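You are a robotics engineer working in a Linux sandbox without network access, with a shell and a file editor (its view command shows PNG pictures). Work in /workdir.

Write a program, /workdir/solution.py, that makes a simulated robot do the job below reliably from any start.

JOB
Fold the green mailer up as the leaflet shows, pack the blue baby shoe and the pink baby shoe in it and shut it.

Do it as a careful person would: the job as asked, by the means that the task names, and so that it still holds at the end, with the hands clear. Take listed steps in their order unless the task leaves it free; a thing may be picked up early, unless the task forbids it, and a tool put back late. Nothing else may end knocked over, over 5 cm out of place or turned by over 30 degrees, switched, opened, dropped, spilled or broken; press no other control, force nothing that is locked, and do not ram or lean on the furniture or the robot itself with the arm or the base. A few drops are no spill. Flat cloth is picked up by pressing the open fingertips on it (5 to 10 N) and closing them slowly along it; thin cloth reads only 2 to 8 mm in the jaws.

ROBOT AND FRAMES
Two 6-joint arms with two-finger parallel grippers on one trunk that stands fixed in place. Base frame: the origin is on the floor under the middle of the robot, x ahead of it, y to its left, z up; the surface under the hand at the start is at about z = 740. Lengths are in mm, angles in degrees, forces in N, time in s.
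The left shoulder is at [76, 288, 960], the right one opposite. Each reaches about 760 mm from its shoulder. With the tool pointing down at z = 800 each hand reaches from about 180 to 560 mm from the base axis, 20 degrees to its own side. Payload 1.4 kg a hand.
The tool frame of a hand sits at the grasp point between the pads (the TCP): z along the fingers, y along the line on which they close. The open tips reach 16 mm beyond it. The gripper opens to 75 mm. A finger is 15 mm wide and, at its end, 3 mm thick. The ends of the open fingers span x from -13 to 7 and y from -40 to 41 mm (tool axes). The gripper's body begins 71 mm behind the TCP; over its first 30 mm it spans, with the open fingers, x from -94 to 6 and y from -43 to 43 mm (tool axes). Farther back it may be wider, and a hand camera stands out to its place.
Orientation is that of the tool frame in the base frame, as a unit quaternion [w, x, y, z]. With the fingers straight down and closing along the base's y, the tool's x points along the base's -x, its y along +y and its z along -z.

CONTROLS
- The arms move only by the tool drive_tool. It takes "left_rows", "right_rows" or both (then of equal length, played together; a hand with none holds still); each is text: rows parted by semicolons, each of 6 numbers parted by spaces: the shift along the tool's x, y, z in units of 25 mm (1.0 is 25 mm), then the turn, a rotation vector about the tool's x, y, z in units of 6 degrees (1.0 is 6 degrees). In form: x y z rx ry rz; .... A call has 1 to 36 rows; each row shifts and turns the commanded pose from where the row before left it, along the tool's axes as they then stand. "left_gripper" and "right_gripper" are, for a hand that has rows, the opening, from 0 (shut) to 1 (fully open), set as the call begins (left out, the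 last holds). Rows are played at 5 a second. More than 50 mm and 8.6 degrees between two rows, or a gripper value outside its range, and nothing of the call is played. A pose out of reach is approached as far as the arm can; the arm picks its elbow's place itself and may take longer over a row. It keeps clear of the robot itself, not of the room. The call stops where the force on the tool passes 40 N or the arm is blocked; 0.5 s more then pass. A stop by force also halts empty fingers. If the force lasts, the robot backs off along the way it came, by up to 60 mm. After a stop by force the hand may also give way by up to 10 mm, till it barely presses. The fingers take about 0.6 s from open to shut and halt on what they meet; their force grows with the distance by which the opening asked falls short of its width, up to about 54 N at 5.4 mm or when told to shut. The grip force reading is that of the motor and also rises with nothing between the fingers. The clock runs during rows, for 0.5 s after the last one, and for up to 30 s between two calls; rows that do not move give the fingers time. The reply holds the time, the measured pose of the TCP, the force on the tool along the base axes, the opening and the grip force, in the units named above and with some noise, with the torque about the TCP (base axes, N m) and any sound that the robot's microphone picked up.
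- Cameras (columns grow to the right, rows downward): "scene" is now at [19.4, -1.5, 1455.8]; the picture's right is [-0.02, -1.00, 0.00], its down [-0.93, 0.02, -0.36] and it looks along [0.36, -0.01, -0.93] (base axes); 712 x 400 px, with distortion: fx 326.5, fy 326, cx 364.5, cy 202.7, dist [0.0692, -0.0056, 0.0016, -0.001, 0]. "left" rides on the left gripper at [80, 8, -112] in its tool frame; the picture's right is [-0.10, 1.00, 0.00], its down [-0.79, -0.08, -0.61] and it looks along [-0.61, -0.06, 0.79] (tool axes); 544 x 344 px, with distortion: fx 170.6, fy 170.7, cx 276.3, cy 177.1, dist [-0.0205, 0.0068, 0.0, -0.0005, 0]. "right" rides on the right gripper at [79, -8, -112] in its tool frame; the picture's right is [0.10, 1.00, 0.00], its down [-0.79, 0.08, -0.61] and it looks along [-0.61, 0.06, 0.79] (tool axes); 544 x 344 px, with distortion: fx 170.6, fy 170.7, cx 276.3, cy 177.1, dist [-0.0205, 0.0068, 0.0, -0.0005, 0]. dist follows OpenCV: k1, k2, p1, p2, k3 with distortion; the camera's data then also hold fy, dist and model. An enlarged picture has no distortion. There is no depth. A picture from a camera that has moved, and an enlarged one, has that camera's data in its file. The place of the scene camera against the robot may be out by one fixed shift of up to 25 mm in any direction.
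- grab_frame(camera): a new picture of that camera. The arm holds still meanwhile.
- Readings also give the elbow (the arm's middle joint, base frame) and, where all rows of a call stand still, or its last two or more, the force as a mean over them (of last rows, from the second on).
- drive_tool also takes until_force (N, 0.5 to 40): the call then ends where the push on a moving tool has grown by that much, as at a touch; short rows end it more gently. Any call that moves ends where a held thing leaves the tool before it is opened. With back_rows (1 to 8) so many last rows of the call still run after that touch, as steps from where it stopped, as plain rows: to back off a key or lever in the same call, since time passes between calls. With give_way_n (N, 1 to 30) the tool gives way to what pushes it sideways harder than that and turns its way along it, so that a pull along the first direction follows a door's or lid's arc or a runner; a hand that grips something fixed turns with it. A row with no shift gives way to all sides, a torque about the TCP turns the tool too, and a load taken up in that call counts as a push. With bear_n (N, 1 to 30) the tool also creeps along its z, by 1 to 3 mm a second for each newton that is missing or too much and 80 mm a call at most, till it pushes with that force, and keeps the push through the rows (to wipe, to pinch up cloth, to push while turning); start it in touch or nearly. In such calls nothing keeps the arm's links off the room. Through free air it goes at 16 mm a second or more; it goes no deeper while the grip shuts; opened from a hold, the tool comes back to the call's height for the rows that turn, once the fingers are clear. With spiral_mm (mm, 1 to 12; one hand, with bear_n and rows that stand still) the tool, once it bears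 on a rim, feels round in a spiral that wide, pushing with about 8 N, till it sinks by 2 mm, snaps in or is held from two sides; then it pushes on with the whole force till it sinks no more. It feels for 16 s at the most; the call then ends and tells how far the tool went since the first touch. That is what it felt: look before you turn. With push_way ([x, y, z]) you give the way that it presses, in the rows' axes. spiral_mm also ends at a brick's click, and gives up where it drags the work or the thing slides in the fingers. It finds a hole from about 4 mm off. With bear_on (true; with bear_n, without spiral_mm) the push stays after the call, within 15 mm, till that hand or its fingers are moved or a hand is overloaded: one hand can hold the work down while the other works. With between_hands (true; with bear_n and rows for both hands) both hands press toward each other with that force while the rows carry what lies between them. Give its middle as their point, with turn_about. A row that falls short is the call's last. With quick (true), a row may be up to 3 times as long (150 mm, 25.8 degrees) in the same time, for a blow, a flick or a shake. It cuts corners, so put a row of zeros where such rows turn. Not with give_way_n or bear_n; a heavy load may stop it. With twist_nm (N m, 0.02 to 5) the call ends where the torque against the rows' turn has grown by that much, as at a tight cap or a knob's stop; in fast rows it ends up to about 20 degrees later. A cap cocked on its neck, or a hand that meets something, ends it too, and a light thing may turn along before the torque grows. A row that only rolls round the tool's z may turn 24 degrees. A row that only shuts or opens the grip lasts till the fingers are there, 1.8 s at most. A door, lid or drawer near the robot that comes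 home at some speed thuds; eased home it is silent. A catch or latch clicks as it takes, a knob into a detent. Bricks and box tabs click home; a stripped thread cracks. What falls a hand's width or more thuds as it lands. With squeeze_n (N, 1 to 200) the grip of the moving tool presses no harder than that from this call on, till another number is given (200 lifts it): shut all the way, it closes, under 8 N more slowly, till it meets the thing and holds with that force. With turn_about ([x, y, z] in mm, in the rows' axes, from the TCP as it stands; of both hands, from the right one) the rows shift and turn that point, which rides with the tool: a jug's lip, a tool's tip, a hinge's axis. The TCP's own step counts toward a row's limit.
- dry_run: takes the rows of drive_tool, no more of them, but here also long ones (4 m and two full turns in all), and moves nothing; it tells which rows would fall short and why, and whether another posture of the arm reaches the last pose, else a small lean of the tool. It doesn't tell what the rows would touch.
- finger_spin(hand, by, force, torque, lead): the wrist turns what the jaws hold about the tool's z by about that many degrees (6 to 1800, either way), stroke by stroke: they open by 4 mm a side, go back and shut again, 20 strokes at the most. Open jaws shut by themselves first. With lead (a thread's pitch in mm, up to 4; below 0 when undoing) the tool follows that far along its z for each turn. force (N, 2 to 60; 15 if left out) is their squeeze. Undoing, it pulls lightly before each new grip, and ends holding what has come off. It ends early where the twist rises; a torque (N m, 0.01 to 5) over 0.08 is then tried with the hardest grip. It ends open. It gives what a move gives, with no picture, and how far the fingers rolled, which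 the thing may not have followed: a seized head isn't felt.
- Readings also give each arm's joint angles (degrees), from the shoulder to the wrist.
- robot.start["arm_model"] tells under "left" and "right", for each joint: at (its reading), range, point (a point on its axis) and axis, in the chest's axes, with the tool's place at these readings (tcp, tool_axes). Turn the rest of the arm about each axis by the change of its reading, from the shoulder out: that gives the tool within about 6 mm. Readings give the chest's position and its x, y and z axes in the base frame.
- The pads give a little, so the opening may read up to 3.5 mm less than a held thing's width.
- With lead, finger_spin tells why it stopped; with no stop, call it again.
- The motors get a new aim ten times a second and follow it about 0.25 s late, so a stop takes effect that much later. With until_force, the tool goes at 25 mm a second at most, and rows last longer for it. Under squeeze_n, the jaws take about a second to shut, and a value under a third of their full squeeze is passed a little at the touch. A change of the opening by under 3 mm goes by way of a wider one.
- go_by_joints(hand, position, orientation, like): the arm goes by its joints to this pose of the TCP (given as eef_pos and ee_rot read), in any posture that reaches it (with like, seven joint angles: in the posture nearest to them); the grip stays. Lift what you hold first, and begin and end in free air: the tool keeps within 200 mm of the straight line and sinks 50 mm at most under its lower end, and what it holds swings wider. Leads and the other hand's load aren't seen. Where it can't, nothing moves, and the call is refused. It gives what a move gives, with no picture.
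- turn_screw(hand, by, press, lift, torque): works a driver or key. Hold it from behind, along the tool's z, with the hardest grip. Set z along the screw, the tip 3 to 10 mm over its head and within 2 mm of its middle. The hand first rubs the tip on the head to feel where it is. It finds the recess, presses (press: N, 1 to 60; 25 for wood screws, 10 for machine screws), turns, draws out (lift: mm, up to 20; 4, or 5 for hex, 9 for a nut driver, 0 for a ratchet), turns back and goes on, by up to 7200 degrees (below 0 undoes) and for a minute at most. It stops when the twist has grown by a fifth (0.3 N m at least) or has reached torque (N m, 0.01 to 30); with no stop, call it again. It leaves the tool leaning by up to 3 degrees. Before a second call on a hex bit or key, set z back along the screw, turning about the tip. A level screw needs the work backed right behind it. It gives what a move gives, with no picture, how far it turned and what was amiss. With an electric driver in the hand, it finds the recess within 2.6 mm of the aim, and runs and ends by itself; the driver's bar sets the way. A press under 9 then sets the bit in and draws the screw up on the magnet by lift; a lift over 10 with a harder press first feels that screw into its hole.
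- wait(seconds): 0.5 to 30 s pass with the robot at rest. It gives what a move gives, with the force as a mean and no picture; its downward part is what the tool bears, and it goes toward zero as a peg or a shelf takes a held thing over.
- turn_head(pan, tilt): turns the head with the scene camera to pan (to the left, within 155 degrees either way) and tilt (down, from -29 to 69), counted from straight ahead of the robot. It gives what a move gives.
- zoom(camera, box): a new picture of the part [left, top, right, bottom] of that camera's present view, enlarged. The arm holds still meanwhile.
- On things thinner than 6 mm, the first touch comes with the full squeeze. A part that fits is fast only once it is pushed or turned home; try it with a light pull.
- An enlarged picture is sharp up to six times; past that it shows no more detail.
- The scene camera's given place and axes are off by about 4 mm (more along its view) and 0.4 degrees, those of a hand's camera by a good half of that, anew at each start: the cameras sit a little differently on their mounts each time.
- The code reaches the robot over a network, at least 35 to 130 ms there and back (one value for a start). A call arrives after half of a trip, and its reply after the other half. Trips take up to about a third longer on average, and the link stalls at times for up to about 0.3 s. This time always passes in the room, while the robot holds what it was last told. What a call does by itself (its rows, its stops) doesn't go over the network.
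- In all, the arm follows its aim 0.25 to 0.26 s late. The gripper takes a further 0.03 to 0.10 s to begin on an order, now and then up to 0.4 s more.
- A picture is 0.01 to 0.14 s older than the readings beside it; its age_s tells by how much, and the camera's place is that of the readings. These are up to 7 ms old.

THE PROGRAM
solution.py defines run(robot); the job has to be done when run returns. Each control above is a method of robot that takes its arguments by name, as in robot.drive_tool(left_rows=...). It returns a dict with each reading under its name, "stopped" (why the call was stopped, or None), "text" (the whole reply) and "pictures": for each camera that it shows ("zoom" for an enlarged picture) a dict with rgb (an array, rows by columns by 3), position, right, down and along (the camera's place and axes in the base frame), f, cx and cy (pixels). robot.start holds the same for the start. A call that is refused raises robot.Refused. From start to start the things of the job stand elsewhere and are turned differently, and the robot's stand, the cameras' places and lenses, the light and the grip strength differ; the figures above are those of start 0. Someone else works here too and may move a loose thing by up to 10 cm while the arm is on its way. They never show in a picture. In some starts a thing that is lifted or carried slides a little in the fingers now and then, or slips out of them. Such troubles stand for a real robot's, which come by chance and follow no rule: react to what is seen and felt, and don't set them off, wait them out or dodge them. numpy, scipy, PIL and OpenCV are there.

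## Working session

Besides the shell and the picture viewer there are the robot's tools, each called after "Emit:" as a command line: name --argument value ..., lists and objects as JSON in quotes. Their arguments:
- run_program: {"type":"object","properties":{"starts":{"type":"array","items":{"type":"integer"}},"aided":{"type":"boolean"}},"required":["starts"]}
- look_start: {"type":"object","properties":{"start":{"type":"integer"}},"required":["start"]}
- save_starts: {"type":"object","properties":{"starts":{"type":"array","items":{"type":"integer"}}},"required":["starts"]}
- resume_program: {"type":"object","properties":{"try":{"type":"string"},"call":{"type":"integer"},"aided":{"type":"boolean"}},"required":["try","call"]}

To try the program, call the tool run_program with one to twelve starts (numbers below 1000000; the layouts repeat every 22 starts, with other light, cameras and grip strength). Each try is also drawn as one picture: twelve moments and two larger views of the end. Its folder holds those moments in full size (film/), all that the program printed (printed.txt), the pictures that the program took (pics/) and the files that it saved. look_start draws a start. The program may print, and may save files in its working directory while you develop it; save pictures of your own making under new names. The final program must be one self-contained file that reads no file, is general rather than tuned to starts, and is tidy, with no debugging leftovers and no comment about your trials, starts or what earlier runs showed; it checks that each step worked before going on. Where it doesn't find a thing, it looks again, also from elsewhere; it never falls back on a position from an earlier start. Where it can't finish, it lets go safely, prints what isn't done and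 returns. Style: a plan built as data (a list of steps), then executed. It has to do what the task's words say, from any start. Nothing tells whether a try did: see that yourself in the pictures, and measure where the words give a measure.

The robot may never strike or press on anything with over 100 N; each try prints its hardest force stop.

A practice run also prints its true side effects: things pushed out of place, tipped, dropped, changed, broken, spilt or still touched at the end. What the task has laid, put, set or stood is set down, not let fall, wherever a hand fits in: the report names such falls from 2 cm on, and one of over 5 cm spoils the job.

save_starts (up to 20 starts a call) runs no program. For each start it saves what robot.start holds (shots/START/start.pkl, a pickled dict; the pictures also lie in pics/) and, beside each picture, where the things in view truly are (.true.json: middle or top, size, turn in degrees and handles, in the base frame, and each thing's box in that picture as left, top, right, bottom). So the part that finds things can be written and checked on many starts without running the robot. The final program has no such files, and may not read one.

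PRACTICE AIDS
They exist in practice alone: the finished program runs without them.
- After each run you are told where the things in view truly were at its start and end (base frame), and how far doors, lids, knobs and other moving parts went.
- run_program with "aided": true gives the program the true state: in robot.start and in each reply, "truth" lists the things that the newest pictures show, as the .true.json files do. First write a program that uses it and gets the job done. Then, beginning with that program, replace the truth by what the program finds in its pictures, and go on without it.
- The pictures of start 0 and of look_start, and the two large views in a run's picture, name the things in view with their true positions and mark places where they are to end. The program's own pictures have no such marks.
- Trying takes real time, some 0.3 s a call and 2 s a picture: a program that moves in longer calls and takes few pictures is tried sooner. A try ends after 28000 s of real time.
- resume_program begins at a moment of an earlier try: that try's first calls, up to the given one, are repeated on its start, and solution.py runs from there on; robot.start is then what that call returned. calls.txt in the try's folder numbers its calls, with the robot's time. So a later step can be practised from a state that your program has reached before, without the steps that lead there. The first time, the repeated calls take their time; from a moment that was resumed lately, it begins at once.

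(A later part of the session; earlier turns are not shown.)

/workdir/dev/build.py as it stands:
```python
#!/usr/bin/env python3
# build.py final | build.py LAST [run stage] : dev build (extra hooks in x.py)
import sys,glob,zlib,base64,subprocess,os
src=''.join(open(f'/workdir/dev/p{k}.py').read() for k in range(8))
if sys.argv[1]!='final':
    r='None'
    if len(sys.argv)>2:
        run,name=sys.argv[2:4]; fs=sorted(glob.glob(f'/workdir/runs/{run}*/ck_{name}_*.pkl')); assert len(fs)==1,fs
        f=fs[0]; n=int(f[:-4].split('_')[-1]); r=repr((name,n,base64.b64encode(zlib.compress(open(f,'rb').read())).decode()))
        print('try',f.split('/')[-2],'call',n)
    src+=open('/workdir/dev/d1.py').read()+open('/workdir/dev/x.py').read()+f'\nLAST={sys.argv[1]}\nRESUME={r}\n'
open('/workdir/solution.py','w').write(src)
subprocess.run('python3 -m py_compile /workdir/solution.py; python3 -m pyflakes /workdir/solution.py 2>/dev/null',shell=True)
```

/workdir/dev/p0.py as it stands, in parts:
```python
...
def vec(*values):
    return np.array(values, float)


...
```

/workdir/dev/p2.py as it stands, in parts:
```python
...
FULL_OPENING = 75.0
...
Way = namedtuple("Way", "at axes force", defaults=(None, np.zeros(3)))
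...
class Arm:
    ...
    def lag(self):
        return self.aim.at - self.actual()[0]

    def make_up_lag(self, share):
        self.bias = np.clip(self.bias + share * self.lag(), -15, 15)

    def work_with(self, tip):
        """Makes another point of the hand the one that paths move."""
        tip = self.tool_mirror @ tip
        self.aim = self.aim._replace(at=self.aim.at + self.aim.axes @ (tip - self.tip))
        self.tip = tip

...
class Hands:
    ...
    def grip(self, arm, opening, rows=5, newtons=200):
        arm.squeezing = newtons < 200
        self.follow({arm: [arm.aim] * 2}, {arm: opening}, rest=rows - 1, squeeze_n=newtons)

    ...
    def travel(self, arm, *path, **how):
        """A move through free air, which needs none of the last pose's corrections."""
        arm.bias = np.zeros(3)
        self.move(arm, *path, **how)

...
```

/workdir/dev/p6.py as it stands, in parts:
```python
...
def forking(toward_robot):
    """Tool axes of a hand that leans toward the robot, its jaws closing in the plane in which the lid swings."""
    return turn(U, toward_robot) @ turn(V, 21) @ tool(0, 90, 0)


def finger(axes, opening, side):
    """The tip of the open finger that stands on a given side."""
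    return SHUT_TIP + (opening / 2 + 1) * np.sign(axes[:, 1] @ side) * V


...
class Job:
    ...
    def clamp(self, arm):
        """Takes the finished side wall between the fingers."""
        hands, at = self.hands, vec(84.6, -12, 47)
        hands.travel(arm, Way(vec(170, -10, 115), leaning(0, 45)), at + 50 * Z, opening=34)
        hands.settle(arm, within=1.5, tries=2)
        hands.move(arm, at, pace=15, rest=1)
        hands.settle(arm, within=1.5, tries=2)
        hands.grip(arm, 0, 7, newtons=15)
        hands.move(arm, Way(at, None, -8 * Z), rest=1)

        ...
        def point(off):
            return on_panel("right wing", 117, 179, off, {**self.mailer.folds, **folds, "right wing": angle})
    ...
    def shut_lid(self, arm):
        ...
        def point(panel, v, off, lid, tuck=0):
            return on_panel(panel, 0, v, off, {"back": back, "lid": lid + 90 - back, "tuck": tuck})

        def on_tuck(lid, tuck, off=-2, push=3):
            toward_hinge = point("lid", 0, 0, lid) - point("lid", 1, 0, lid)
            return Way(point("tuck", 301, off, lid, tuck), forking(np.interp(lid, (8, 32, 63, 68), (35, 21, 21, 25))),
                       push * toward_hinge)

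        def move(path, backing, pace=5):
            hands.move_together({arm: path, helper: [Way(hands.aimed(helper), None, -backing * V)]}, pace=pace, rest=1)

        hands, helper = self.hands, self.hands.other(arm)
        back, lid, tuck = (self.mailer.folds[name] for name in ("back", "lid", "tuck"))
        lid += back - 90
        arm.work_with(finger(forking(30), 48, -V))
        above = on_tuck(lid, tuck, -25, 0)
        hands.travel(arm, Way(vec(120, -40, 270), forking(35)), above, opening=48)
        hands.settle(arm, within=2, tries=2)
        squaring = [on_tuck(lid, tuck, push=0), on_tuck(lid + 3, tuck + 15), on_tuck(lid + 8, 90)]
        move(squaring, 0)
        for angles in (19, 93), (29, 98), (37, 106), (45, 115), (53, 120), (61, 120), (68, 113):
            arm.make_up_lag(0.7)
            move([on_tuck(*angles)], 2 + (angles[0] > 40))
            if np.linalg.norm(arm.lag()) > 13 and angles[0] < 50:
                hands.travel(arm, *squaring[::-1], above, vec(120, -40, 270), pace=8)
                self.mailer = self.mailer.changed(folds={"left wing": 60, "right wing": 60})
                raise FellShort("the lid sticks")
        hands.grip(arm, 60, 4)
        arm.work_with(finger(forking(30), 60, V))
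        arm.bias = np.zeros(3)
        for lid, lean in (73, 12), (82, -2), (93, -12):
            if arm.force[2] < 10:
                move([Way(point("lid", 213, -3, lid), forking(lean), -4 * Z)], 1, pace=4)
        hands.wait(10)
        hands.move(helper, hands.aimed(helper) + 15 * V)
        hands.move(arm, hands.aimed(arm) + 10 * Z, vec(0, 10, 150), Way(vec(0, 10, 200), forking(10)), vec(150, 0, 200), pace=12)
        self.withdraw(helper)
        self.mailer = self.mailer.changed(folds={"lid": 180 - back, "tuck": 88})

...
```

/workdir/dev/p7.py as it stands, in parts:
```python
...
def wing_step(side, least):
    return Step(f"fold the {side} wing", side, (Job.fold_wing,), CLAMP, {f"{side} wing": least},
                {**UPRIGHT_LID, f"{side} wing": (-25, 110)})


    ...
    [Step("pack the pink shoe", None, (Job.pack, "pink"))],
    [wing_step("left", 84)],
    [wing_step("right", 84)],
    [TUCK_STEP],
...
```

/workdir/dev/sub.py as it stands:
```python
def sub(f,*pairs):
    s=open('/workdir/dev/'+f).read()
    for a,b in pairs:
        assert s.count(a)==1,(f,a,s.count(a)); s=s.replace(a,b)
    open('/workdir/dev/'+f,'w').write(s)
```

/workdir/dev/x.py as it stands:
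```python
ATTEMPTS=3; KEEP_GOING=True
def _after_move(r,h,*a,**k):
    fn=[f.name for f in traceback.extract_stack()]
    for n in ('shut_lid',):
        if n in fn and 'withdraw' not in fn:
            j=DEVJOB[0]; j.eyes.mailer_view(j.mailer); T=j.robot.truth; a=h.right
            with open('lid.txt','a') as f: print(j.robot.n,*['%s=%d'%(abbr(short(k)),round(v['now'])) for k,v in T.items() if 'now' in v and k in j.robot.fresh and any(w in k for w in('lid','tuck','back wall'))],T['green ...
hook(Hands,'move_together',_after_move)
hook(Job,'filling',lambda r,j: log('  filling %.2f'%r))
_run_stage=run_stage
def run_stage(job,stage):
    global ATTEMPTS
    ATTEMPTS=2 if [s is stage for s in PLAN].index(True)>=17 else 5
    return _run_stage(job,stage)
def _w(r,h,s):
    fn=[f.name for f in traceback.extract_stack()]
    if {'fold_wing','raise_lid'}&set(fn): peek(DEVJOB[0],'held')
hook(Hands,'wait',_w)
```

View /workdir/pics/m.png

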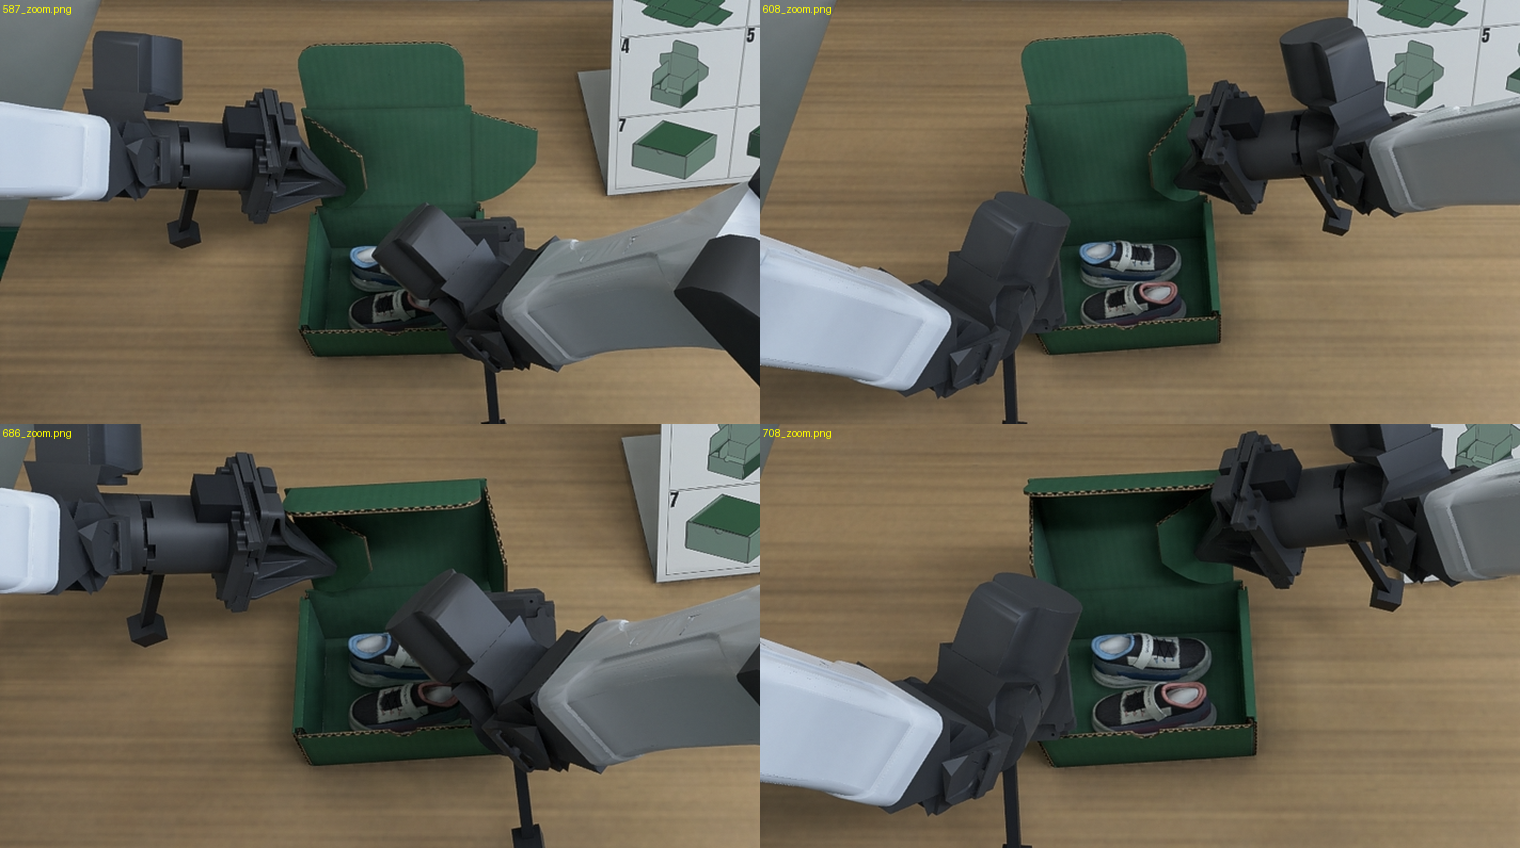

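```bash
cd /workdir/dev
python3 - <<'E'
from sub import sub
sub('p6.py',
("""        hands.grip(arm, 0, 7, newtons=15)
        hands.move(arm, Way(at, None, -8 * Z), rest=1)""","""        hands.grip(arm, 0, 7, newtons=20)
        hands.move(arm, Way(at, None, -14 * Z), rest=1)"""),
("""            return Way(point("tuck", 301, off, lid, tuck), forking(np.interp(lid, (8, 32, 63, 68), (35, 21, 21, 25))),
                       push * toward_hinge)""","""            return Way(point("tuck", 301, off, lid, tuck), forking(np.interp(lid, (8, 45), (35, 8))), push * toward_hinge)"""),
("arm.work_with(finger(forking(30), 48, -V))","arm.work_with(finger(forking(30), 64, -V))"),
("above, opening=48)","above, opening=64)"),
("""        squaring = [on_tuck(lid, tuck, push=0), on_tuck(lid + 3, tuck + 15), on_tuck(lid + 8, 90)]
        move(squaring, 0)
        for angles in (19, 93), (29, 98), (37, 106), (45, 115), (53, 120), (61, 120), (68, 113):
            arm.make_up_lag(0.7)
            move([on_tuck(*angles)], 2 + (angles[0] > 40))
            if np.linalg.norm(arm.lag()) > 13 and angles[0] < 50:
                hands.travel(arm, *squaring[::-1], above, vec(120, -40, 270), pace=8)
""","""        move([on_tuck(lid, tuck, push=0), on_tuck(lid + 3, tuck + 15), on_tuck(lid + 8, 90)], 0)
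        for lid, tuck in (19, 93), (29, 98), (37, 106), (45, 114), (53, 119), (60, 119), (66, 115):
            arm.make_up_lag(0.6)
            move([on_tuck(lid, tuck)], 2 + (lid > 40))
            if arm.force[2] > 12 and lid < 62:
                hands.travel(arm, vec(0, -45, 250), vec(120, -40, 270), pace=10)
"""),
("""        hands.grip(arm, 60, 4)
        arm.work_with(finger(forking(30), 60, V))
        arm.bias = np.zeros(3)
        for lid, lean in (73, 12), (82, -2), (93, -12):
            if arm.force[2] < 10:
                move([Way(point("lid", 213, -3, lid), forking(lean), -4 * Z)], 1, pace=4)
""","""        hands.grip(arm, FULL_OPENING, 4)
        arm.work_with(finger(forking(30), FULL_OPENING, V))
        for lid, lean in (77, 5), (86, -3), (96, -12):
            if arm.force[2] < 12:
                move([Way(point("lid", 198, -3, lid), forking(lean), -4 * Z)], 1, pace=4)
"""))
sub('p7.py',("""    [wing_step("left", 84)],
    [wing_step("right", 84)],""","""    2 * [wing_step("left", 86)],
    2 * [wing_step("right", 86)],"""))
E
sed -i 's/KEEP_GOING=True/KEEP_GOING=False/' x.py; ./build.py None 089_start52 17; cat p3.py | sed -n 1,203p
```

```text
try 089_start52 call 514

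# ---------------------------------------------------------------- pictures

CARD_TINT = vec(0.63, -0.06)  # log(green / red) and log(green / blue) of the card, less those of the table
Edges = namedtuple("Edges", "panel at pixels normals")


class Picture:
    """A picture with its camera's place (base frame)."""

    def __init__(self, shot, wood=None):
        self.rgb = shot["rgb"].astype(np.float32)
        self.eye = vec(*shot["position"])
        self.axes = Rotation.from_matrix(np.array([shot["right"], shot["down"], shot["along"]], float).T).as_matrix()
        self.focal = vec(shot["f"], shot.get("fy") or shot["f"])
        self.centre = vec(shot["cx"], shot["cy"])
        self.dist = np.zeros(5) if shot.get("dist") is None else vec(*shot["dist"])
        self.size = vec(*self.rgb.shape[1::-1])
        self.logs = np.log(cv2.GaussianBlur(self.rgb, (0, 0), 0.8) + 4)
        tint = self.logs[..., [1]] - self.logs[..., [0, 2]]
        woody = (tint[..., 0] < -0.08) & (tint[..., 1] > 0.15) & (tint[..., 1] < 0.6)
        self.wood = np.median(tint[woody], 0) if woody.mean() > 0.05 else vec(-0.2, 0.32) if wood is None else wood
        self.tint = (tint - self.wood).astype(np.float32)
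        self.card = is_card(self.tint[::2, ::2])
        self.green = cv2.GaussianBlur(self.rgb[..., 1] - float(np.exp(self.wood[0])) * self.rgb[..., 0], (0, 0), 0.6)

    def project(self, points):
        local = (points - self.eye) @ self.axes
        depth = np.maximum(local[..., 2], 1e-3)
        x, y = np.clip(local[..., 0] / depth, -2.5, 2.5), np.clip(local[..., 1] / depth, -2.5, 2.5)
        k1, k2, p1, p2, k3 = self.dist
        r2 = x * x + y * y
        k = 1 + r2 * (k1 + r2 * (k2 + r2 * k3))
        bent = [x * k + 2 * p1 * x * y + p2 * (r2 + 2 * x * x), y * k + p1 * (r2 + 2 * y * y) + 2 * p2 * x * y]
        return self.centre + self.focal * np.stack(bent, -1)

    def shows(self, pixels, margin=2):
        return ((pixels > margin) & (pixels < self.size - 1 - margin)).all(-1)

    def sample(self, image, pixels):
        flat = pixels.reshape(-1, 2)
        padded = np.pad(flat, ((0, -len(flat) % 1024), (0, 0))).reshape(-1, 1024, 2).astype(np.float32)
        values = cv2.remap(image, padded, None, cv2.INTER_LINEAR, borderMode=cv2.BORDER_REPLICATE)
        return values.reshape(-1, *image.shape[2:])[:len(flat)].reshape(*pixels.shape[:-1], *image.shape[2:])

    def seen_from(self, eye, axes):
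        moved = copy(self)
        moved.eye, moved.axes = eye, axes
        return moved

    def across(self, mailer, rim):
        """Where rim points show, the direction across the rim in the picture, and the pixels that a mm makes there."""
        at, ahead, beyond = (mailer.place(rim.panel, rim.at + step) for step in (0, rim.along, rim.out))
        pixels = self.project(at)
        normal = (self.project(ahead) - pixels)[:, ::-1] * [1, -1]
        normal /= np.linalg.norm(normal, axis=1)[:, None] + 1e-9
        normal *= np.where(((self.project(beyond) - pixels) * normal).sum(1) < 0, -1, 1)[:, None]
        return pixels, normal, self.focal[0] / np.maximum((at - self.eye) @ self.axes[:, 2], 100)

    def find_edges(self, mailer, rim, reach):
        """Seeks, across each rim point and up to `reach` mm off, where card ends and table begins."""
        pixels, normal, scale = self.across(mailer, rim)
        span = int(reach * scale.max(initial=0)) + 4
        offsets = np.arange(-span, span + 0.1, 0.5)
        probes = pixels[:, None] + normal[:, None] * offsets[:, None]
        green, tint = self.sample(self.green, probes), self.sample(self.tint, probes)
        edge = is_card(tint[:, :-12]) & is_table(tint[:, 12:]) & self.shows(probes[:, :-12]) & self.shows(probes[:, 12:])
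        edge &= np.abs(offsets[6:-6]) < reach * scale[:, None] + 1
        first = ((green[:, 4:-8] - green[:, 8:-4] + 1) * edge).argmax(1)
        rows = np.arange(len(pixels))
        slope = green[rows[:, None], first[:, None] + np.arange(13)]
        level = (slope[:, 0] + slope[:, -1]) / 2
        last = np.clip((slope < level[:, None]).argmax(1), 1, 12)
        high, low = slope[rows, last - 1], slope[rows, last]
        offset = offsets[first] + 0.5 * (last - 1 + np.clip((high - level) / np.maximum(high - low, 1e-6), 0, 1))
        found = Edges(rim.panel, rim.at, pixels + normal * offset[:, None], normal / scale[:, None])
        return select(found, edge[rows, first])

    def misses(self, mailer, edges):
        """How many mm the mailer's rims lie off the edges that were found for them."""
        return ((self.project(mailer.place(edges.panel, edges.at)) - edges.pixels) * edges.normals).sum(1)

    def agreement(self, mailer):
        """How much edge and card the mailer explains in the picture, less what it wrongly expects."""
        pixels, normal, scale = self.across(mailer, mailer.edges(self.eye))
        probes = pixels[:, None] + normal[:, None] * vec(-2.2, -1.2, 0, 1.2, 2.2)[:, None]
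        tint, light = self.sample(self.tint, probes), self.sample(self.logs, probes)[..., 1]
        change = np.hypot(1.5 * (tint[:, :3, 0] - tint[:, 2:, 0]), light[:, :3] - light[:, 2:]) * [0.8, 1, 0.9]
        gain = np.tanh(change.max(1) / 0.3) * is_card(tint).any(1) - 0.35 * (is_card(tint) | is_table(tint)).all(1)
        crowd = np.maximum(1 - cdist(pixels, pixels) / (5 * np.median(scale)), 0).sum(1)
        within = self.project(mailer.place(RIMS.panel, RIMS.at - 6 * RIMS.out))
        return ((gain * self.shows(pixels) / crowd).sum() - 0.7 * is_table(self.sample(self.tint, within)).sum()
                + self.card_covered(mailer, carried_by("back")) / np.median(scale) ** 2 / 200)

    def card_covered(self, mailer, names):
        """How many pixels of the card's colour the base and the named panels cover."""
        mask = np.zeros(self.card.shape, np.uint8)
        for name in ("base", *names):
            rot, shift = mailer.placements[name]
            cv2.fillPoly(mask, [(self.project(PANELS[name].outline @ rot.T + shift) * 8).astype(np.int32)], 1, shift=4)
        return 4 * np.count_nonzero(mask & self.card)


def is_card(tint):
    return (np.abs(tint[..., 0] - CARD_TINT[0]) < 0.24) & (np.abs(tint[..., 1] - CARD_TINT[1]) < 0.2)


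def is_table(tint):
    return (np.abs(tint[..., 0]) < 0.11) & (np.abs(tint[..., 1]) < 0.14)


def fit(scenes, spreads, reaches, names=PANELS, start=0):
    """The values, each within about its spread, for which the mailers lie best on the edges in their pictures.

    scenes(values) gives pairs of a picture and a mailer.
    """
    def misses(scaled):
        found = np.concatenate([picture.misses(mailer, seen)
                                for (picture, mailer), seen in zip(scenes(scaled * spreads), edges)]) / tolerance
        return np.r_[0.6 * np.sign(found) * np.sqrt(np.log1p(found ** 2)), scaled]

    scaled = start / spreads
    for reach in reaches:
        tolerance = max(reach / 4, 1.5)
        edges = [picture.find_edges(mailer, mailer.outline(picture.eye, names), reach)
                 for picture, mailer in scenes(scaled * spreads)]
        scaled = least_squares(misses, scaled, method="lm", ftol=2e-3, max_nfev=8 * len(scaled) + 8).x
    return scaled * spreads


class TopView:
    """The table as a picture shows it, laid out on a grid of the base frame."""
    CELL = 4.0
    XS, YS = np.arange(40, 1000, CELL), np.arange(-800, 800, CELL)
    POINTS = np.stack(np.meshgrid(XS, YS, [TABLE_Z], indexing="ij"), -1)[:, :, 0]

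    def __init__(self, picture):
        pixels = picture.project(self.POINTS)
        self.eye = picture.eye
        self.seen = picture.shows(pixels)
        self.tint = picture.sample(picture.tint, pixels)
        self.card, self.table = is_card(self.tint) & self.seen, is_table(self.tint) & self.seen

    @classmethod
    def stamp(cls, mailer, eye=vec(0, 0, 1e6), half=125):
        """What the mailer hides of the table from an eye, as a mask around the cell of its origin."""
        mask = np.zeros((2 * half + 1,) * 2, np.uint8)
        for name, (rot, shift) in mailer.placements.items():
            rays = PANELS[name].outline @ rot.T + shift - eye
            corners = (eye + rays * (TABLE_Z - eye[2]) / rays[:, 2:] - mailer.origin)[:, 1::-1] / cls.CELL + half
            cv2.fillPoly(mask, [np.round(corners * 16).astype(np.int32)], 1, shift=4)
        return mask

    @staticmethod
    def overlap(field, stamp):
        return cv2.filter2D(field.astype(np.float32), -1, stamp.astype(np.float32), borderType=cv2.BORDER_CONSTANT)

    def find(self, mailer, turns, within):
        """The mailer, shifted and turned so that it covers most card and least table."""
        field, best = self.card * 1.0 - self.table, (-np.inf,)
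        far = np.linalg.norm(self.POINTS - mailer.origin, axis=-1) > within
        for swing in turns:
            scores = self.overlap(field, self.stamp(mailer.changed((0, 0, swing)), self.eye))
            scores[far] = -np.inf
            i, j = np.unravel_index(scores.argmax(), scores.shape)
            best = max(best, (scores[i, j], self.XS[i] - mailer.x, self.YS[j] - mailer.y, swing))
        return mailer.changed(best[1:])


def measure(picture, mailer, doubts):
    """The mailer as the picture shows it. doubts gives the least and the greatest angle of creases that may have moved."""
    def scan(mailer, name):
        length = np.ptp(np.vstack([PANELS[part].outline for part in carried_by(name)]) @ PANELS[name].out)
        options = [mailer.changed(folds={name: angle}) for angle in steps(*doubts[name], 190 / length)]
        if name == "lid" and "back" in doubts:
            options += [option.changed(folds={"back": mailer.folds["back"] - 0.72 * (option.folds[name] - mailer.folds[name])})
                        for option in options]
        if name == "lid" and "tuck" in doubts:
            options += [option.changed(folds={"tuck": 50}) for option in options]
        if name.endswith("outer"):
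            rest = name.replace("outer", "top"), name.replace("outer", "inner")
            options += [option.changed(folds=zip(rest, (43, 65) if option.folds[name] > 35 else (0, 18))) for option in options]
        return max([mailer] + options, key=lambda option: picture.agreement(option) + (option is mailer))

    def settle(mailer, reaches, names):
        def moved(values):
            return mailer.changed(values[:3], {name: mailer.folds[name] + more for name, more in zip(loose, values[3:])})
        loose = [name for name in names if name in doubts or name == "back"]
        return moved(fit(lambda values: [(picture, moved(values))], vec(20, 20, 6, *[1.5] * len(loose)), reaches, names))

    def refine(mailer):
        for _ in range(2):
            for name in doubts:
                mailer = scan(mailer, name)
            mailer = settle(mailer, (5, 3), PANELS)
        return mailer

    sure = set(PANELS) - {part for name in doubts for part in carried_by(name)}
    here, there = (settle(start, (20, 10, 5), sure)
                   for start in (mailer, TopView(picture).find(mailer, range(-12, 13, 4), 120)))
    if np.linalg.norm(here.origin - there.origin) < 10:
        return refine(max(here, there, key=picture.agreement))
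    return max(refine(here), refine(there), key=picture.agreement)
```

Emit:
resume_program --try "089_start52" --call 514 --aided true

```text
start 52: the program ran to its end; ended at 1241 s after 133 calls; force stops 0; side effects: none; picture: runs/091_start52/film.png
truly, at the start (base frame, mm): green mailer middle [413.0, 106.0, 741.0], turned -52.0 degrees; blue baby shoe middle [447.0, 395.0, 768.0], turned 67.0 degrees; green mailer inside top [416.0, 108.0, 743.0], turned -52.0 degrees; pink baby shoe middle [417.0, -343.0, 768.0], turned -26.0 degrees; green mailer left outer wall middle [335.0, 203.0, 741.0], turned to 0.0 degrees (shut 90.0, open 0.0); green mailer left wall top middle [310.0, 235.0, 741.0], turned to 0.0 degrees (shut 90.0, open 0.0); green mailer left inner wall middle [286.0, 265.0, 741.0], turned to 0.0 degrees (shut 90.0, open 0.0); green mailer right front ear middle [406.0, -45.0, 741.0], turned to -0.0 degrees (shut 90.0, open 0.0); green mailer left back ear middle [420.0, 256.0, 741.0], turned to 0.0 degrees (shut 90.0, open 0.0); green mailer left front ear middle [264.0, 133.0, 741.0], turned to -0.0 degrees (shut 90.0, open 0.0); green mailer front wall middle [334.0, 43.0, 741.0], turned to 0.0 degrees (shut 90.0, open 0.0); green mailer back wall middle [492.0, 168.0, 741.0], turned to -0.0 degrees (shut 90.0, open 0.0); green mailer right outer wall middle [491.0, 8.0, 741.0], turned to 0.0 degrees (shut 90.0, open 0.0); green mailer left lid wing middle [504.0, 312.0, 741.0], turned to 0.0 degrees (shut 90.0, open 0.0); green mailer right wall top middle [515.0, -24.0, 741.0], turned to 0.0 degrees (shut 90.0, open 0.0); green mailer right inner wall middle [540.0, -54.0, 741.0], turned to 0.0 degrees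 (shut 90.0, open 0.0)
truly, at the end (base frame, mm): green mailer middle [387.0, 83.0, 741.0], turned -87.0 degrees; blue baby shoe middle [415.0, 85.0, 771.0], turned -86.0 degrees; pink baby shoe middle [362.0, 81.0, 771.0], turned 90.0 degrees; yellow duster middle [305.0, -550.0, 757.0]; green mailer left wall top middle [383.0, 168.0, 815.0], turned to 77.0 degrees (shut 90.0, open 0.0); green mailer left front ear middle [346.0, 166.0, 778.0], turned to 89.6 degrees (shut 90.0, open 0.0); green mailer left outer wall middle [383.0, 171.0, 778.0], turned to 89.8 degrees (shut 90.0, open 0.0); green mailer left inner wall middle [383.0, 164.0, 780.0], turned to 102.3 degrees (shut 90.0, open 0.0); green mailer left lid wing middle [384.0, 160.0, 785.0], turned to 89.2 degrees (shut 90.0, open 0.0); leaflet middle [639.0, -348.0, 873.0], turned -83.0 degrees; green mailer lid middle [387.0, 83.0, 812.0], turned to 91.1 degrees (shut 90.0, open 0.0); green mailer front wall middle [321.0, 80.0, 778.0], turned to 86.5 degrees (shut 90.0, open 0.0); green mailer tuck flap middle [326.0, 80.0, 777.0], turned to 88.5 degrees (shut 90.0, open 0.0); green mailer back wall middle [450.0, 86.0, 778.0], turned to 91.0 degrees (shut 90.0, open 0.0)
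truly, parts that move: green mailer left outer wall turns from 90 (shut) to 0 (open) degrees: 0 at the start, 0 to 89.9 on the way, 89.8 at the end; green mailer left wall top turns from 90 (shut) to 0 (open) degrees: 0 at the start, 0 to 79.2 on the way, 77 at the end; green mailer left inner wall turns from 90 (shut) to 0 (open) degrees: 0 at the start, 0 to 102.3 on the way, 102.3 at the end; green mailer right front ear turns from 90 (shut) to 0 (open) degrees: -0 at the start, -0 to 90 on the way, 89.6 at the end; green mailer left back ear turns from 90 (shut) to 0 (open) degrees: 0 at the start, 0 to 0 on the way, 0 at the end; green mailer left front ear turns from 90 (shut) to 0 (open) degrees: -0 at the start, -0 to 89.6 on the way, 89.6 at the end; green mailer front wall turns from 90 (shut) to 0 (open) degrees: 0 at the start, 0 to 86.6 on the way, 86.5 at the end; green mailer back wall turns from 90 (shut) to 0 (open) degrees: -0 at the start, -0 to 91.1 on the way, 91 at the end
```

```bash
cd /workdir/dev; cat ../runs/091_start52/log.txt | cut -c1-200;  cut -c1-170 ../runs/091_start52/lid.txt; cat ../runs/091_start52/printed.txt; ls ../runs/091_start52/ | grep ck_
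```

```text
    peek held [530 1005s] 380,88,-88 d(-9,6,1) lid=-1/-7 Lwin=0/145
fold the left wing [535 1013s] 382,89,-89 d(-8,7,0) lid=-1/-1 Lwin=86/86
    peek held [539 1034s] 382,89,-89 d(-8,7,0) lid=-1/-7 Lwin=86/148
fold the left wing [544 1042s] 383,89,-89 d(-8,7,0) lid=-1/-1 Lwin=90/88
    peek held [560 1084s] 383,88,-89 d(-8,6,-0) lid=-1/-8 Rwin=0/148 Rtop=90/74 Rinn=85/105
fold the right wing [565 1092s] 384,89,-88 d(-8,7,1) lid=0/0 Rwin=110/148
fold the tuck [592 1152s] 385,89,-87 d(-8,6,0) tuc=50/0 Rwin=110/88
square the wings [597 1165s] 385,89,-87 d(-8,6,0) tuc=46/0
shut the lid with its tuck inside [641 1230s] 379,89,-88 d(-8,6,-1) bac=92/91 lid=92/91 tuc=88/88 Lwin=64/89
606 Rwin=88 lid=0 tuc=46 bac=84 Lwin=88 [393.0, 83.0] -87.0 e [-3.1  3.9  2.8] F [ 3.4 -2.5 -1.9]
610 Rwin=88 lid=11 tuc=84 bac=84 Lwin=88 [393.0, 83.0] -87.0 e [ 1.9 -1.4 -0.5] F [-2.   2.7  3.3]
612 Rwin=88 lid=16 tuc=87 bac=86 Lwin=88 [393.0, 83.0] -87.0 e [1.5 9.5 7. ] F [0.4 0.8 3.9]
614 Rwin=88 lid=29 tuc=93 bac=86 Lwin=88 [393.0, 83.0] -87.0 e [3.2 2.3 1.4] F [ 2.8 -3.2  0.8]
616 Rwin=88 lid=38 tuc=100 bac=86 Lwin=88 [393.0, 83.0] -87.0 e [ 1.6 -1.9 -0.7] F [ 4.6 -3.7  1.8]
618 Rwin=88 lid=36 tuc=112 bac=87 Lwin=88 [393.0, 83.0] -87.0 e [-1.3  2.1  1.2] F [ 3.5 -4.3  1.7]
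620 Rwin=88 lid=43 tuc=117 bac=87 Lwin=88 [393.0, 83.0] -87.0 e [-1.9  3.1  3.6] F [ 0.1 -1.2  4.5]
622 Rwin=88 lid=53 tuc=123 bac=87 Lwin=88 [393.0, 83.0] -87.0 e [-3.1  5.4  0.4] F [-1.9  1.7  4.1]
624 Rwin=89 lid=62 tuc=121 bac=87 Lwin=89 [393.0, 83.0] -87.0 e [-2.4  5.3  2.8] F [-1.7 -0.2  6.5]
627 Rwin=89 lid=68 tuc=106 bac=91 Lwin=89 [388.0, 83.0] -87.0 e [-3.6  2.9 -1.1] F [-1.4  3.   2.1]
629 Rwin=89 lid=80 tuc=97 bac=91 Lwin=89 [387.0, 83.0] -87.0 e [-2.8  0.5 -2.2] F [ 2.8 -1.3  3.4]
631 Rwin=89 lid=91 tuc=88 bac=91 Lwin=89 [387.0, 83.0] -87.0 e [-2.7 -0.5 -1.1] F [ 2.6 -2.9  7. ]
634 Rwin=89 lid=91 tuc=88 bac=91 Lwin=89 [387.0, 83.0] -87.0 e [-3.  -0.8 -1.1] F [ 1.3 -0.6  7.1]
636 Rwin=89 lid=91 tuc=88 bac=91 Lwin=89 [387.0, 83.0] -87.0 e [ -0.5 -10.5  -3.9] F [-1.6  2.3  0.8]
ck_18_544.pkl
ck_19_565.pkl
ck_20_592.pkl
ck_21_641.pkl
ck_22_641.pkl
```

```bash
cd /workdir/dev; cat ld.py; sed -n '/^class Eyes/,/^class Room/p' p5.py; for s in 45 46 49 64; do echo == $s; head -7 ../runs/089_start$s/lid.txt | cut -c1-130; done
```

```text
import pickle,sys,glob,io
for f in ('p0','p1','p2','p3','p4','p5','p6','p7'): exec(open(f'/workdir/dev/{f}.py').read())
np.set_printoptions(precision=1, suppress=True, linewidth=200)
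class Up(pickle.Unpickler):
    def persistent_load(s,k): return None if k=='robot' else eval(k)
def load(run,n): return Up(open(glob.glob(f'/workdir/runs/{run}/ck_{n}_*.pkl')[0],'rb')).load()
import json
from PIL import Image
def shot(run,call):
    d=glob.glob(f'/workdir/runs/{run}')[0]
    z=sorted(glob.glob(d+'/pics/*zoom.png')); zc=[int(l.split()[0]) for l in open(d+'/calls.txt') if l.split()[-1]=='zoom']
    M=dict(zip(zc[::-1],z[::-1])); f=M[call]; j=json.load(open(f[:-3]+'json')); j['rgb']=np.array(Image.open(f).convert('RGB')); return j
def draw(pic,m,name='/workdir/pics/m.png',k=2):
    im=cv2.resize(pic.rgb.astype(np.uint8),None,fx=k,fy=k,interpolation=cv2.INTER_CUBIC)
    r=m.edges(pic.eye)
    for p in pic.project(m.place(r.panel,r.at)): cv2.circle(im,tuple(np.round((p+0.5)*k-0.5).astype(int)),1,(255,0,0),-1)
    if name: cv2.imwrite(name,im[:,:,::-1])
    return im
class Eyes:
    """Takes the pictures. Places count as the scene camera sees them, once its height is set right."""

    def __init__(self, robot):
        self.robot = robot
        self.lift = 0.0
        self.wide = self.wood = None

    def from_head(self, shot):
        picture = Picture(shot, self.wood)
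        return picture.seen_from(picture.eye + self.lift * Z, picture.axes)

    def overview(self):
        self.wide = self.from_head(self.robot.grab_frame(camera="scene")["pictures"]["scene"])
        self.wood = self.wide.wood
        return self.wide

    def close_up(self, points, margin):
        pixels = self.wide.project(np.vstack([points + margin * vec(x, y, 0) for x in (-1, 1) for y in (-1, 1)]))
        box = np.clip([pixels.min(0), pixels.max(0)], 0, self.wide.size).astype(int).ravel().tolist()
        return self.from_head(self.robot.zoom(camera="scene", box=box)["pictures"]["zoom"])

    def hand_shot(self, arm):
        return Picture(self.robot.zoom(camera=arm.name, box=[40, 0, 504, 293])["pictures"]["zoom"])

    def hand_view(self, arm):
        return from_hand(arm, self.hand_shot(arm), arm.angles, arm.errors)

    def mailer_view(self, mailer):
        opened = mailer.changed(folds={"lid": 0})
        return self.close_up(opened.place(RIMS.panel, RIMS.at), 70)

    def find_blank(self):
        """Finds the flat blank anywhere on the table, and sets the camera's height by the blank's size."""
        def scenes(values):
            return [(picture.seen_from(picture.eye + values[3] * Z, picture.axes), rough.changed(values[:3]))]

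        rough = TopView(self.overview()).find(Mailer(450, 0, 0), range(-180, 180, 6), 400)
        picture = self.mailer_view(rough)
        values = fit(scenes, vec(20, 20, 6, 20), (25, 12, 6, 3))
        [(placed, blank)] = scenes(values)
        outline = blank.outline(placed.eye)
        if len(placed.find_edges(blank, outline, 3).at) < 0.45 * len(outline.at):
            raise Failed("the flat mailer is not in view")
        self.lift += values[3]
        return blank

    def find_shoes(self, picture):
        """The shoes on the table by colour: sought in a wide picture, then each looked at closely."""
        found = {}
        for spot in shoe_spots(picture):
            shoe = len(found) < 2 and fit_shoe(self.close_up(spot[None], 120), spot)
            if shoe:
                found.setdefault(shoe.colour, shoe)
        return found


# ---------------------------------------------------------------- room on the table

MIDDLE = 65 * V  # the point of the blank that it takes least room to turn about
HOME = vec(398, 10)  # where both arms reach the mailer best
# Outlines in the mailer frame: where the hands come down to a shoe's height, and where they go at all.
LOW_ZONE = vec((250, -215), (325, -155), (360, -60), (355, 10), (300, 150), (90, 335), (-90, 335), (-310, 285),
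               (-310, 130), (-355, 10), (-360, -60), (-325, -155), (-250, -215))
HIGH_ZONE = vec((400, -100), (380, 100), (260, 135), (140, 230), (72, 320))


def along_outline(corners, pitch=12):
    return np.vstack([np.linspace(a, b, int(np.linalg.norm(b - a) / pitch) + 2) for a, b in zip(corners, corners[1:])])


def pose_of(mailer):
    return vec(*(mailer.origin + mailer.axes @ MIDDLE)[:2], mailer.yaw)


def blank_at(pose):
    return Mailer(*(pose[:2] - (turn(Z, pose[2]) @ MIDDLE)[:2]), pose[2])


def shoe_axis(shoe):
    return shoe.at + np.outer([-33, 0, 33], turn(Z, shoe.heading) @ U)


class Room:
== 45
611 bac=84 lid=1 tuc=48 Lwin=83 [397.0, 6.0] -89.0 e [-4.6 -0.2  2.7] F [ 1.6 -1.9 -0.8]
615 bac=84 Rwin=78 lid=10 tuc=89 Lwin=83 [397.0, 6.0] -89.0 e [ 3.7  1.  -3.4] F [-2.4  2.5  3.6]
617 bac=88 Rwin=81 lid=21 tuc=129 Lwin=83 [396.0, 7.0] -89.0 e [-0.1 30.8  8.4] F [ 1.7 -0.   6.3]
619 bac=88 Rwin=81 lid=21 tuc=130 Lwin=83 [396.0, 7.0] -89.0 e [-0.1 26.8  9.7] F [ 2.1 -0.1  4. ]
623 bac=89 Rwin=81 lid=21 tuc=144 Lwin=83 [366.0, 6.0] -88.0 e [ 0.1 12.7  5.1] F [-1.   3.4  4.8]
625 bac=89 Rwin=83 lid=26 tuc=147 Lwin=86 [366.0, 6.0] -88.0 e [ 0.1 16.6 10.1] F [-0.3  2.8  5.8]
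628 bac=90 Rwin=87 lid=33 tuc=143 Lwin=87 [365.0, 6.0] -89.0 e [ 0.8 12.2  8.9] F [0.8 0.9 3.5]
== 46
741 tuc=46 lid=1 Lwin=77 bac=89 [403.0, 5.0] -86.0 e [ 0.2  0.4 -1.3] F [ 2.4 -1.  -0.4]
743 tuc=88 Rwin=84 lid=13 bac=89 [403.0, 5.0] -86.0 e [1.3 1.9 0.9] F [-0.9  0.4  4.4]
745 tuc=130 Rwin=84 lid=21 Lwin=82 bac=89 [403.0, 5.0] -86.0 e [-3.9 29.   8.2] F [ 2.2 -0.5  6.4]
747 tuc=132 Rwin=84 lid=21 Lwin=82 bac=89 [403.0, 5.0] -86.0 e [-4.4 25.2  8.8] F [0.4 0.5 4. ]
751 tuc=144 Rwin=84 lid=19 Lwin=83 bac=91 [368.0, 0.0] -85.0 e [-0.5  5.8  1.1] F [-2.3  2.4  1.7]
753 tuc=149 Rwin=84 lid=20 Lwin=83 bac=91 [360.0, -1.0] -85.0 e [-0.9 10.4  6.4] F [-0.7  3.8  3.8]
755 tuc=144 Rwin=87 lid=29 Lwin=87 bac=91 [362.0, 0.0] -85.0 e [0.8 6.2 6.1] F [ 0.7 -1.7  6.6]
== 49
663 bac=88 Lwin=89 lid=1 tuc=44 [400.0, 84.0] -87.0 e [-1.4  2.   2.3] F [ 2.  -1.8 -0.3]
667 bac=88 lid=18 tuc=69 Rwin=81 [400.0, 84.0] -87.0 e [-0.5  2.3  0.7] F [-1.6  1.6  4.7]
669 bac=88 Lwin=89 lid=22 tuc=123 Rwin=82 [400.0, 84.0] -87.0 e [-4.1 29.6 11.3] F [1.3 1.4 7.3]
671 bac=89 Lwin=89 lid=22 tuc=126 Rwin=82 [400.0, 84.0] -87.0 e [-4.  26.1 11.5] F [ 1.4 -0.1  4.3]
675 bac=89 Lwin=89 lid=21 tuc=143 Rwin=82 [368.0, 80.0] -87.0 e [-0.2 10.7  3.2] F [-2.5  3.7  3.1]
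677 bac=90 Lwin=89 lid=22 tuc=148 Rwin=82 [353.0, 79.0] -87.0 e [ 0.1 10.6  5.5] F [-2.4  2.7  3.9]
679 bac=90 Lwin=89 lid=25 tuc=151 Rwin=83 [350.0, 79.0] -88.0 e [-1.  14.9 11.5] F [-1.1  3.3  5.8]
== 64
642 bac=89 lid=1 tuc=43 Lwin=89 [392.0, 86.0] -89.0 e [-4.3 -1.   1.9] F [ 2.9 -3.7 -2.2]
646 bac=89 Rwin=82 lid=11 tuc=90 Lwin=89 [392.0, 86.0] -89.0 e [ 3.4  2.2 -2.3] F [-3.3  1.8  3.7]
648 bac=90 Rwin=83 lid=20 tuc=128 Lwin=89 [392.0, 86.0] -89.0 e [-0.2 31.1  9.9] F [2.2 1.2 6.3]
650 bac=90 Rwin=83 lid=20 tuc=130 Lwin=89 [392.0, 86.0] -89.0 e [-0.8 27.5 10. ] F [1.  1.7 6.7]
654 bac=91 Rwin=82 lid=17 tuc=144 Lwin=89 [356.0, 83.0] -88.0 e [3.6 8.4 2. ] F [-1.6  2.3  2.1]
656 bac=91 Rwin=82 lid=20 tuc=148 Lwin=89 [347.0, 82.0] -89.0 e [ 4.  10.9  6.2] F [-0.1  2.3  3.5]
658 bac=91 Rwin=83 lid=23 tuc=150 Lwin=89 [344.0, 82.0] -88.0 e [ 3.9 15.1 11.4] F [-0.4  2.4  6.2]
```

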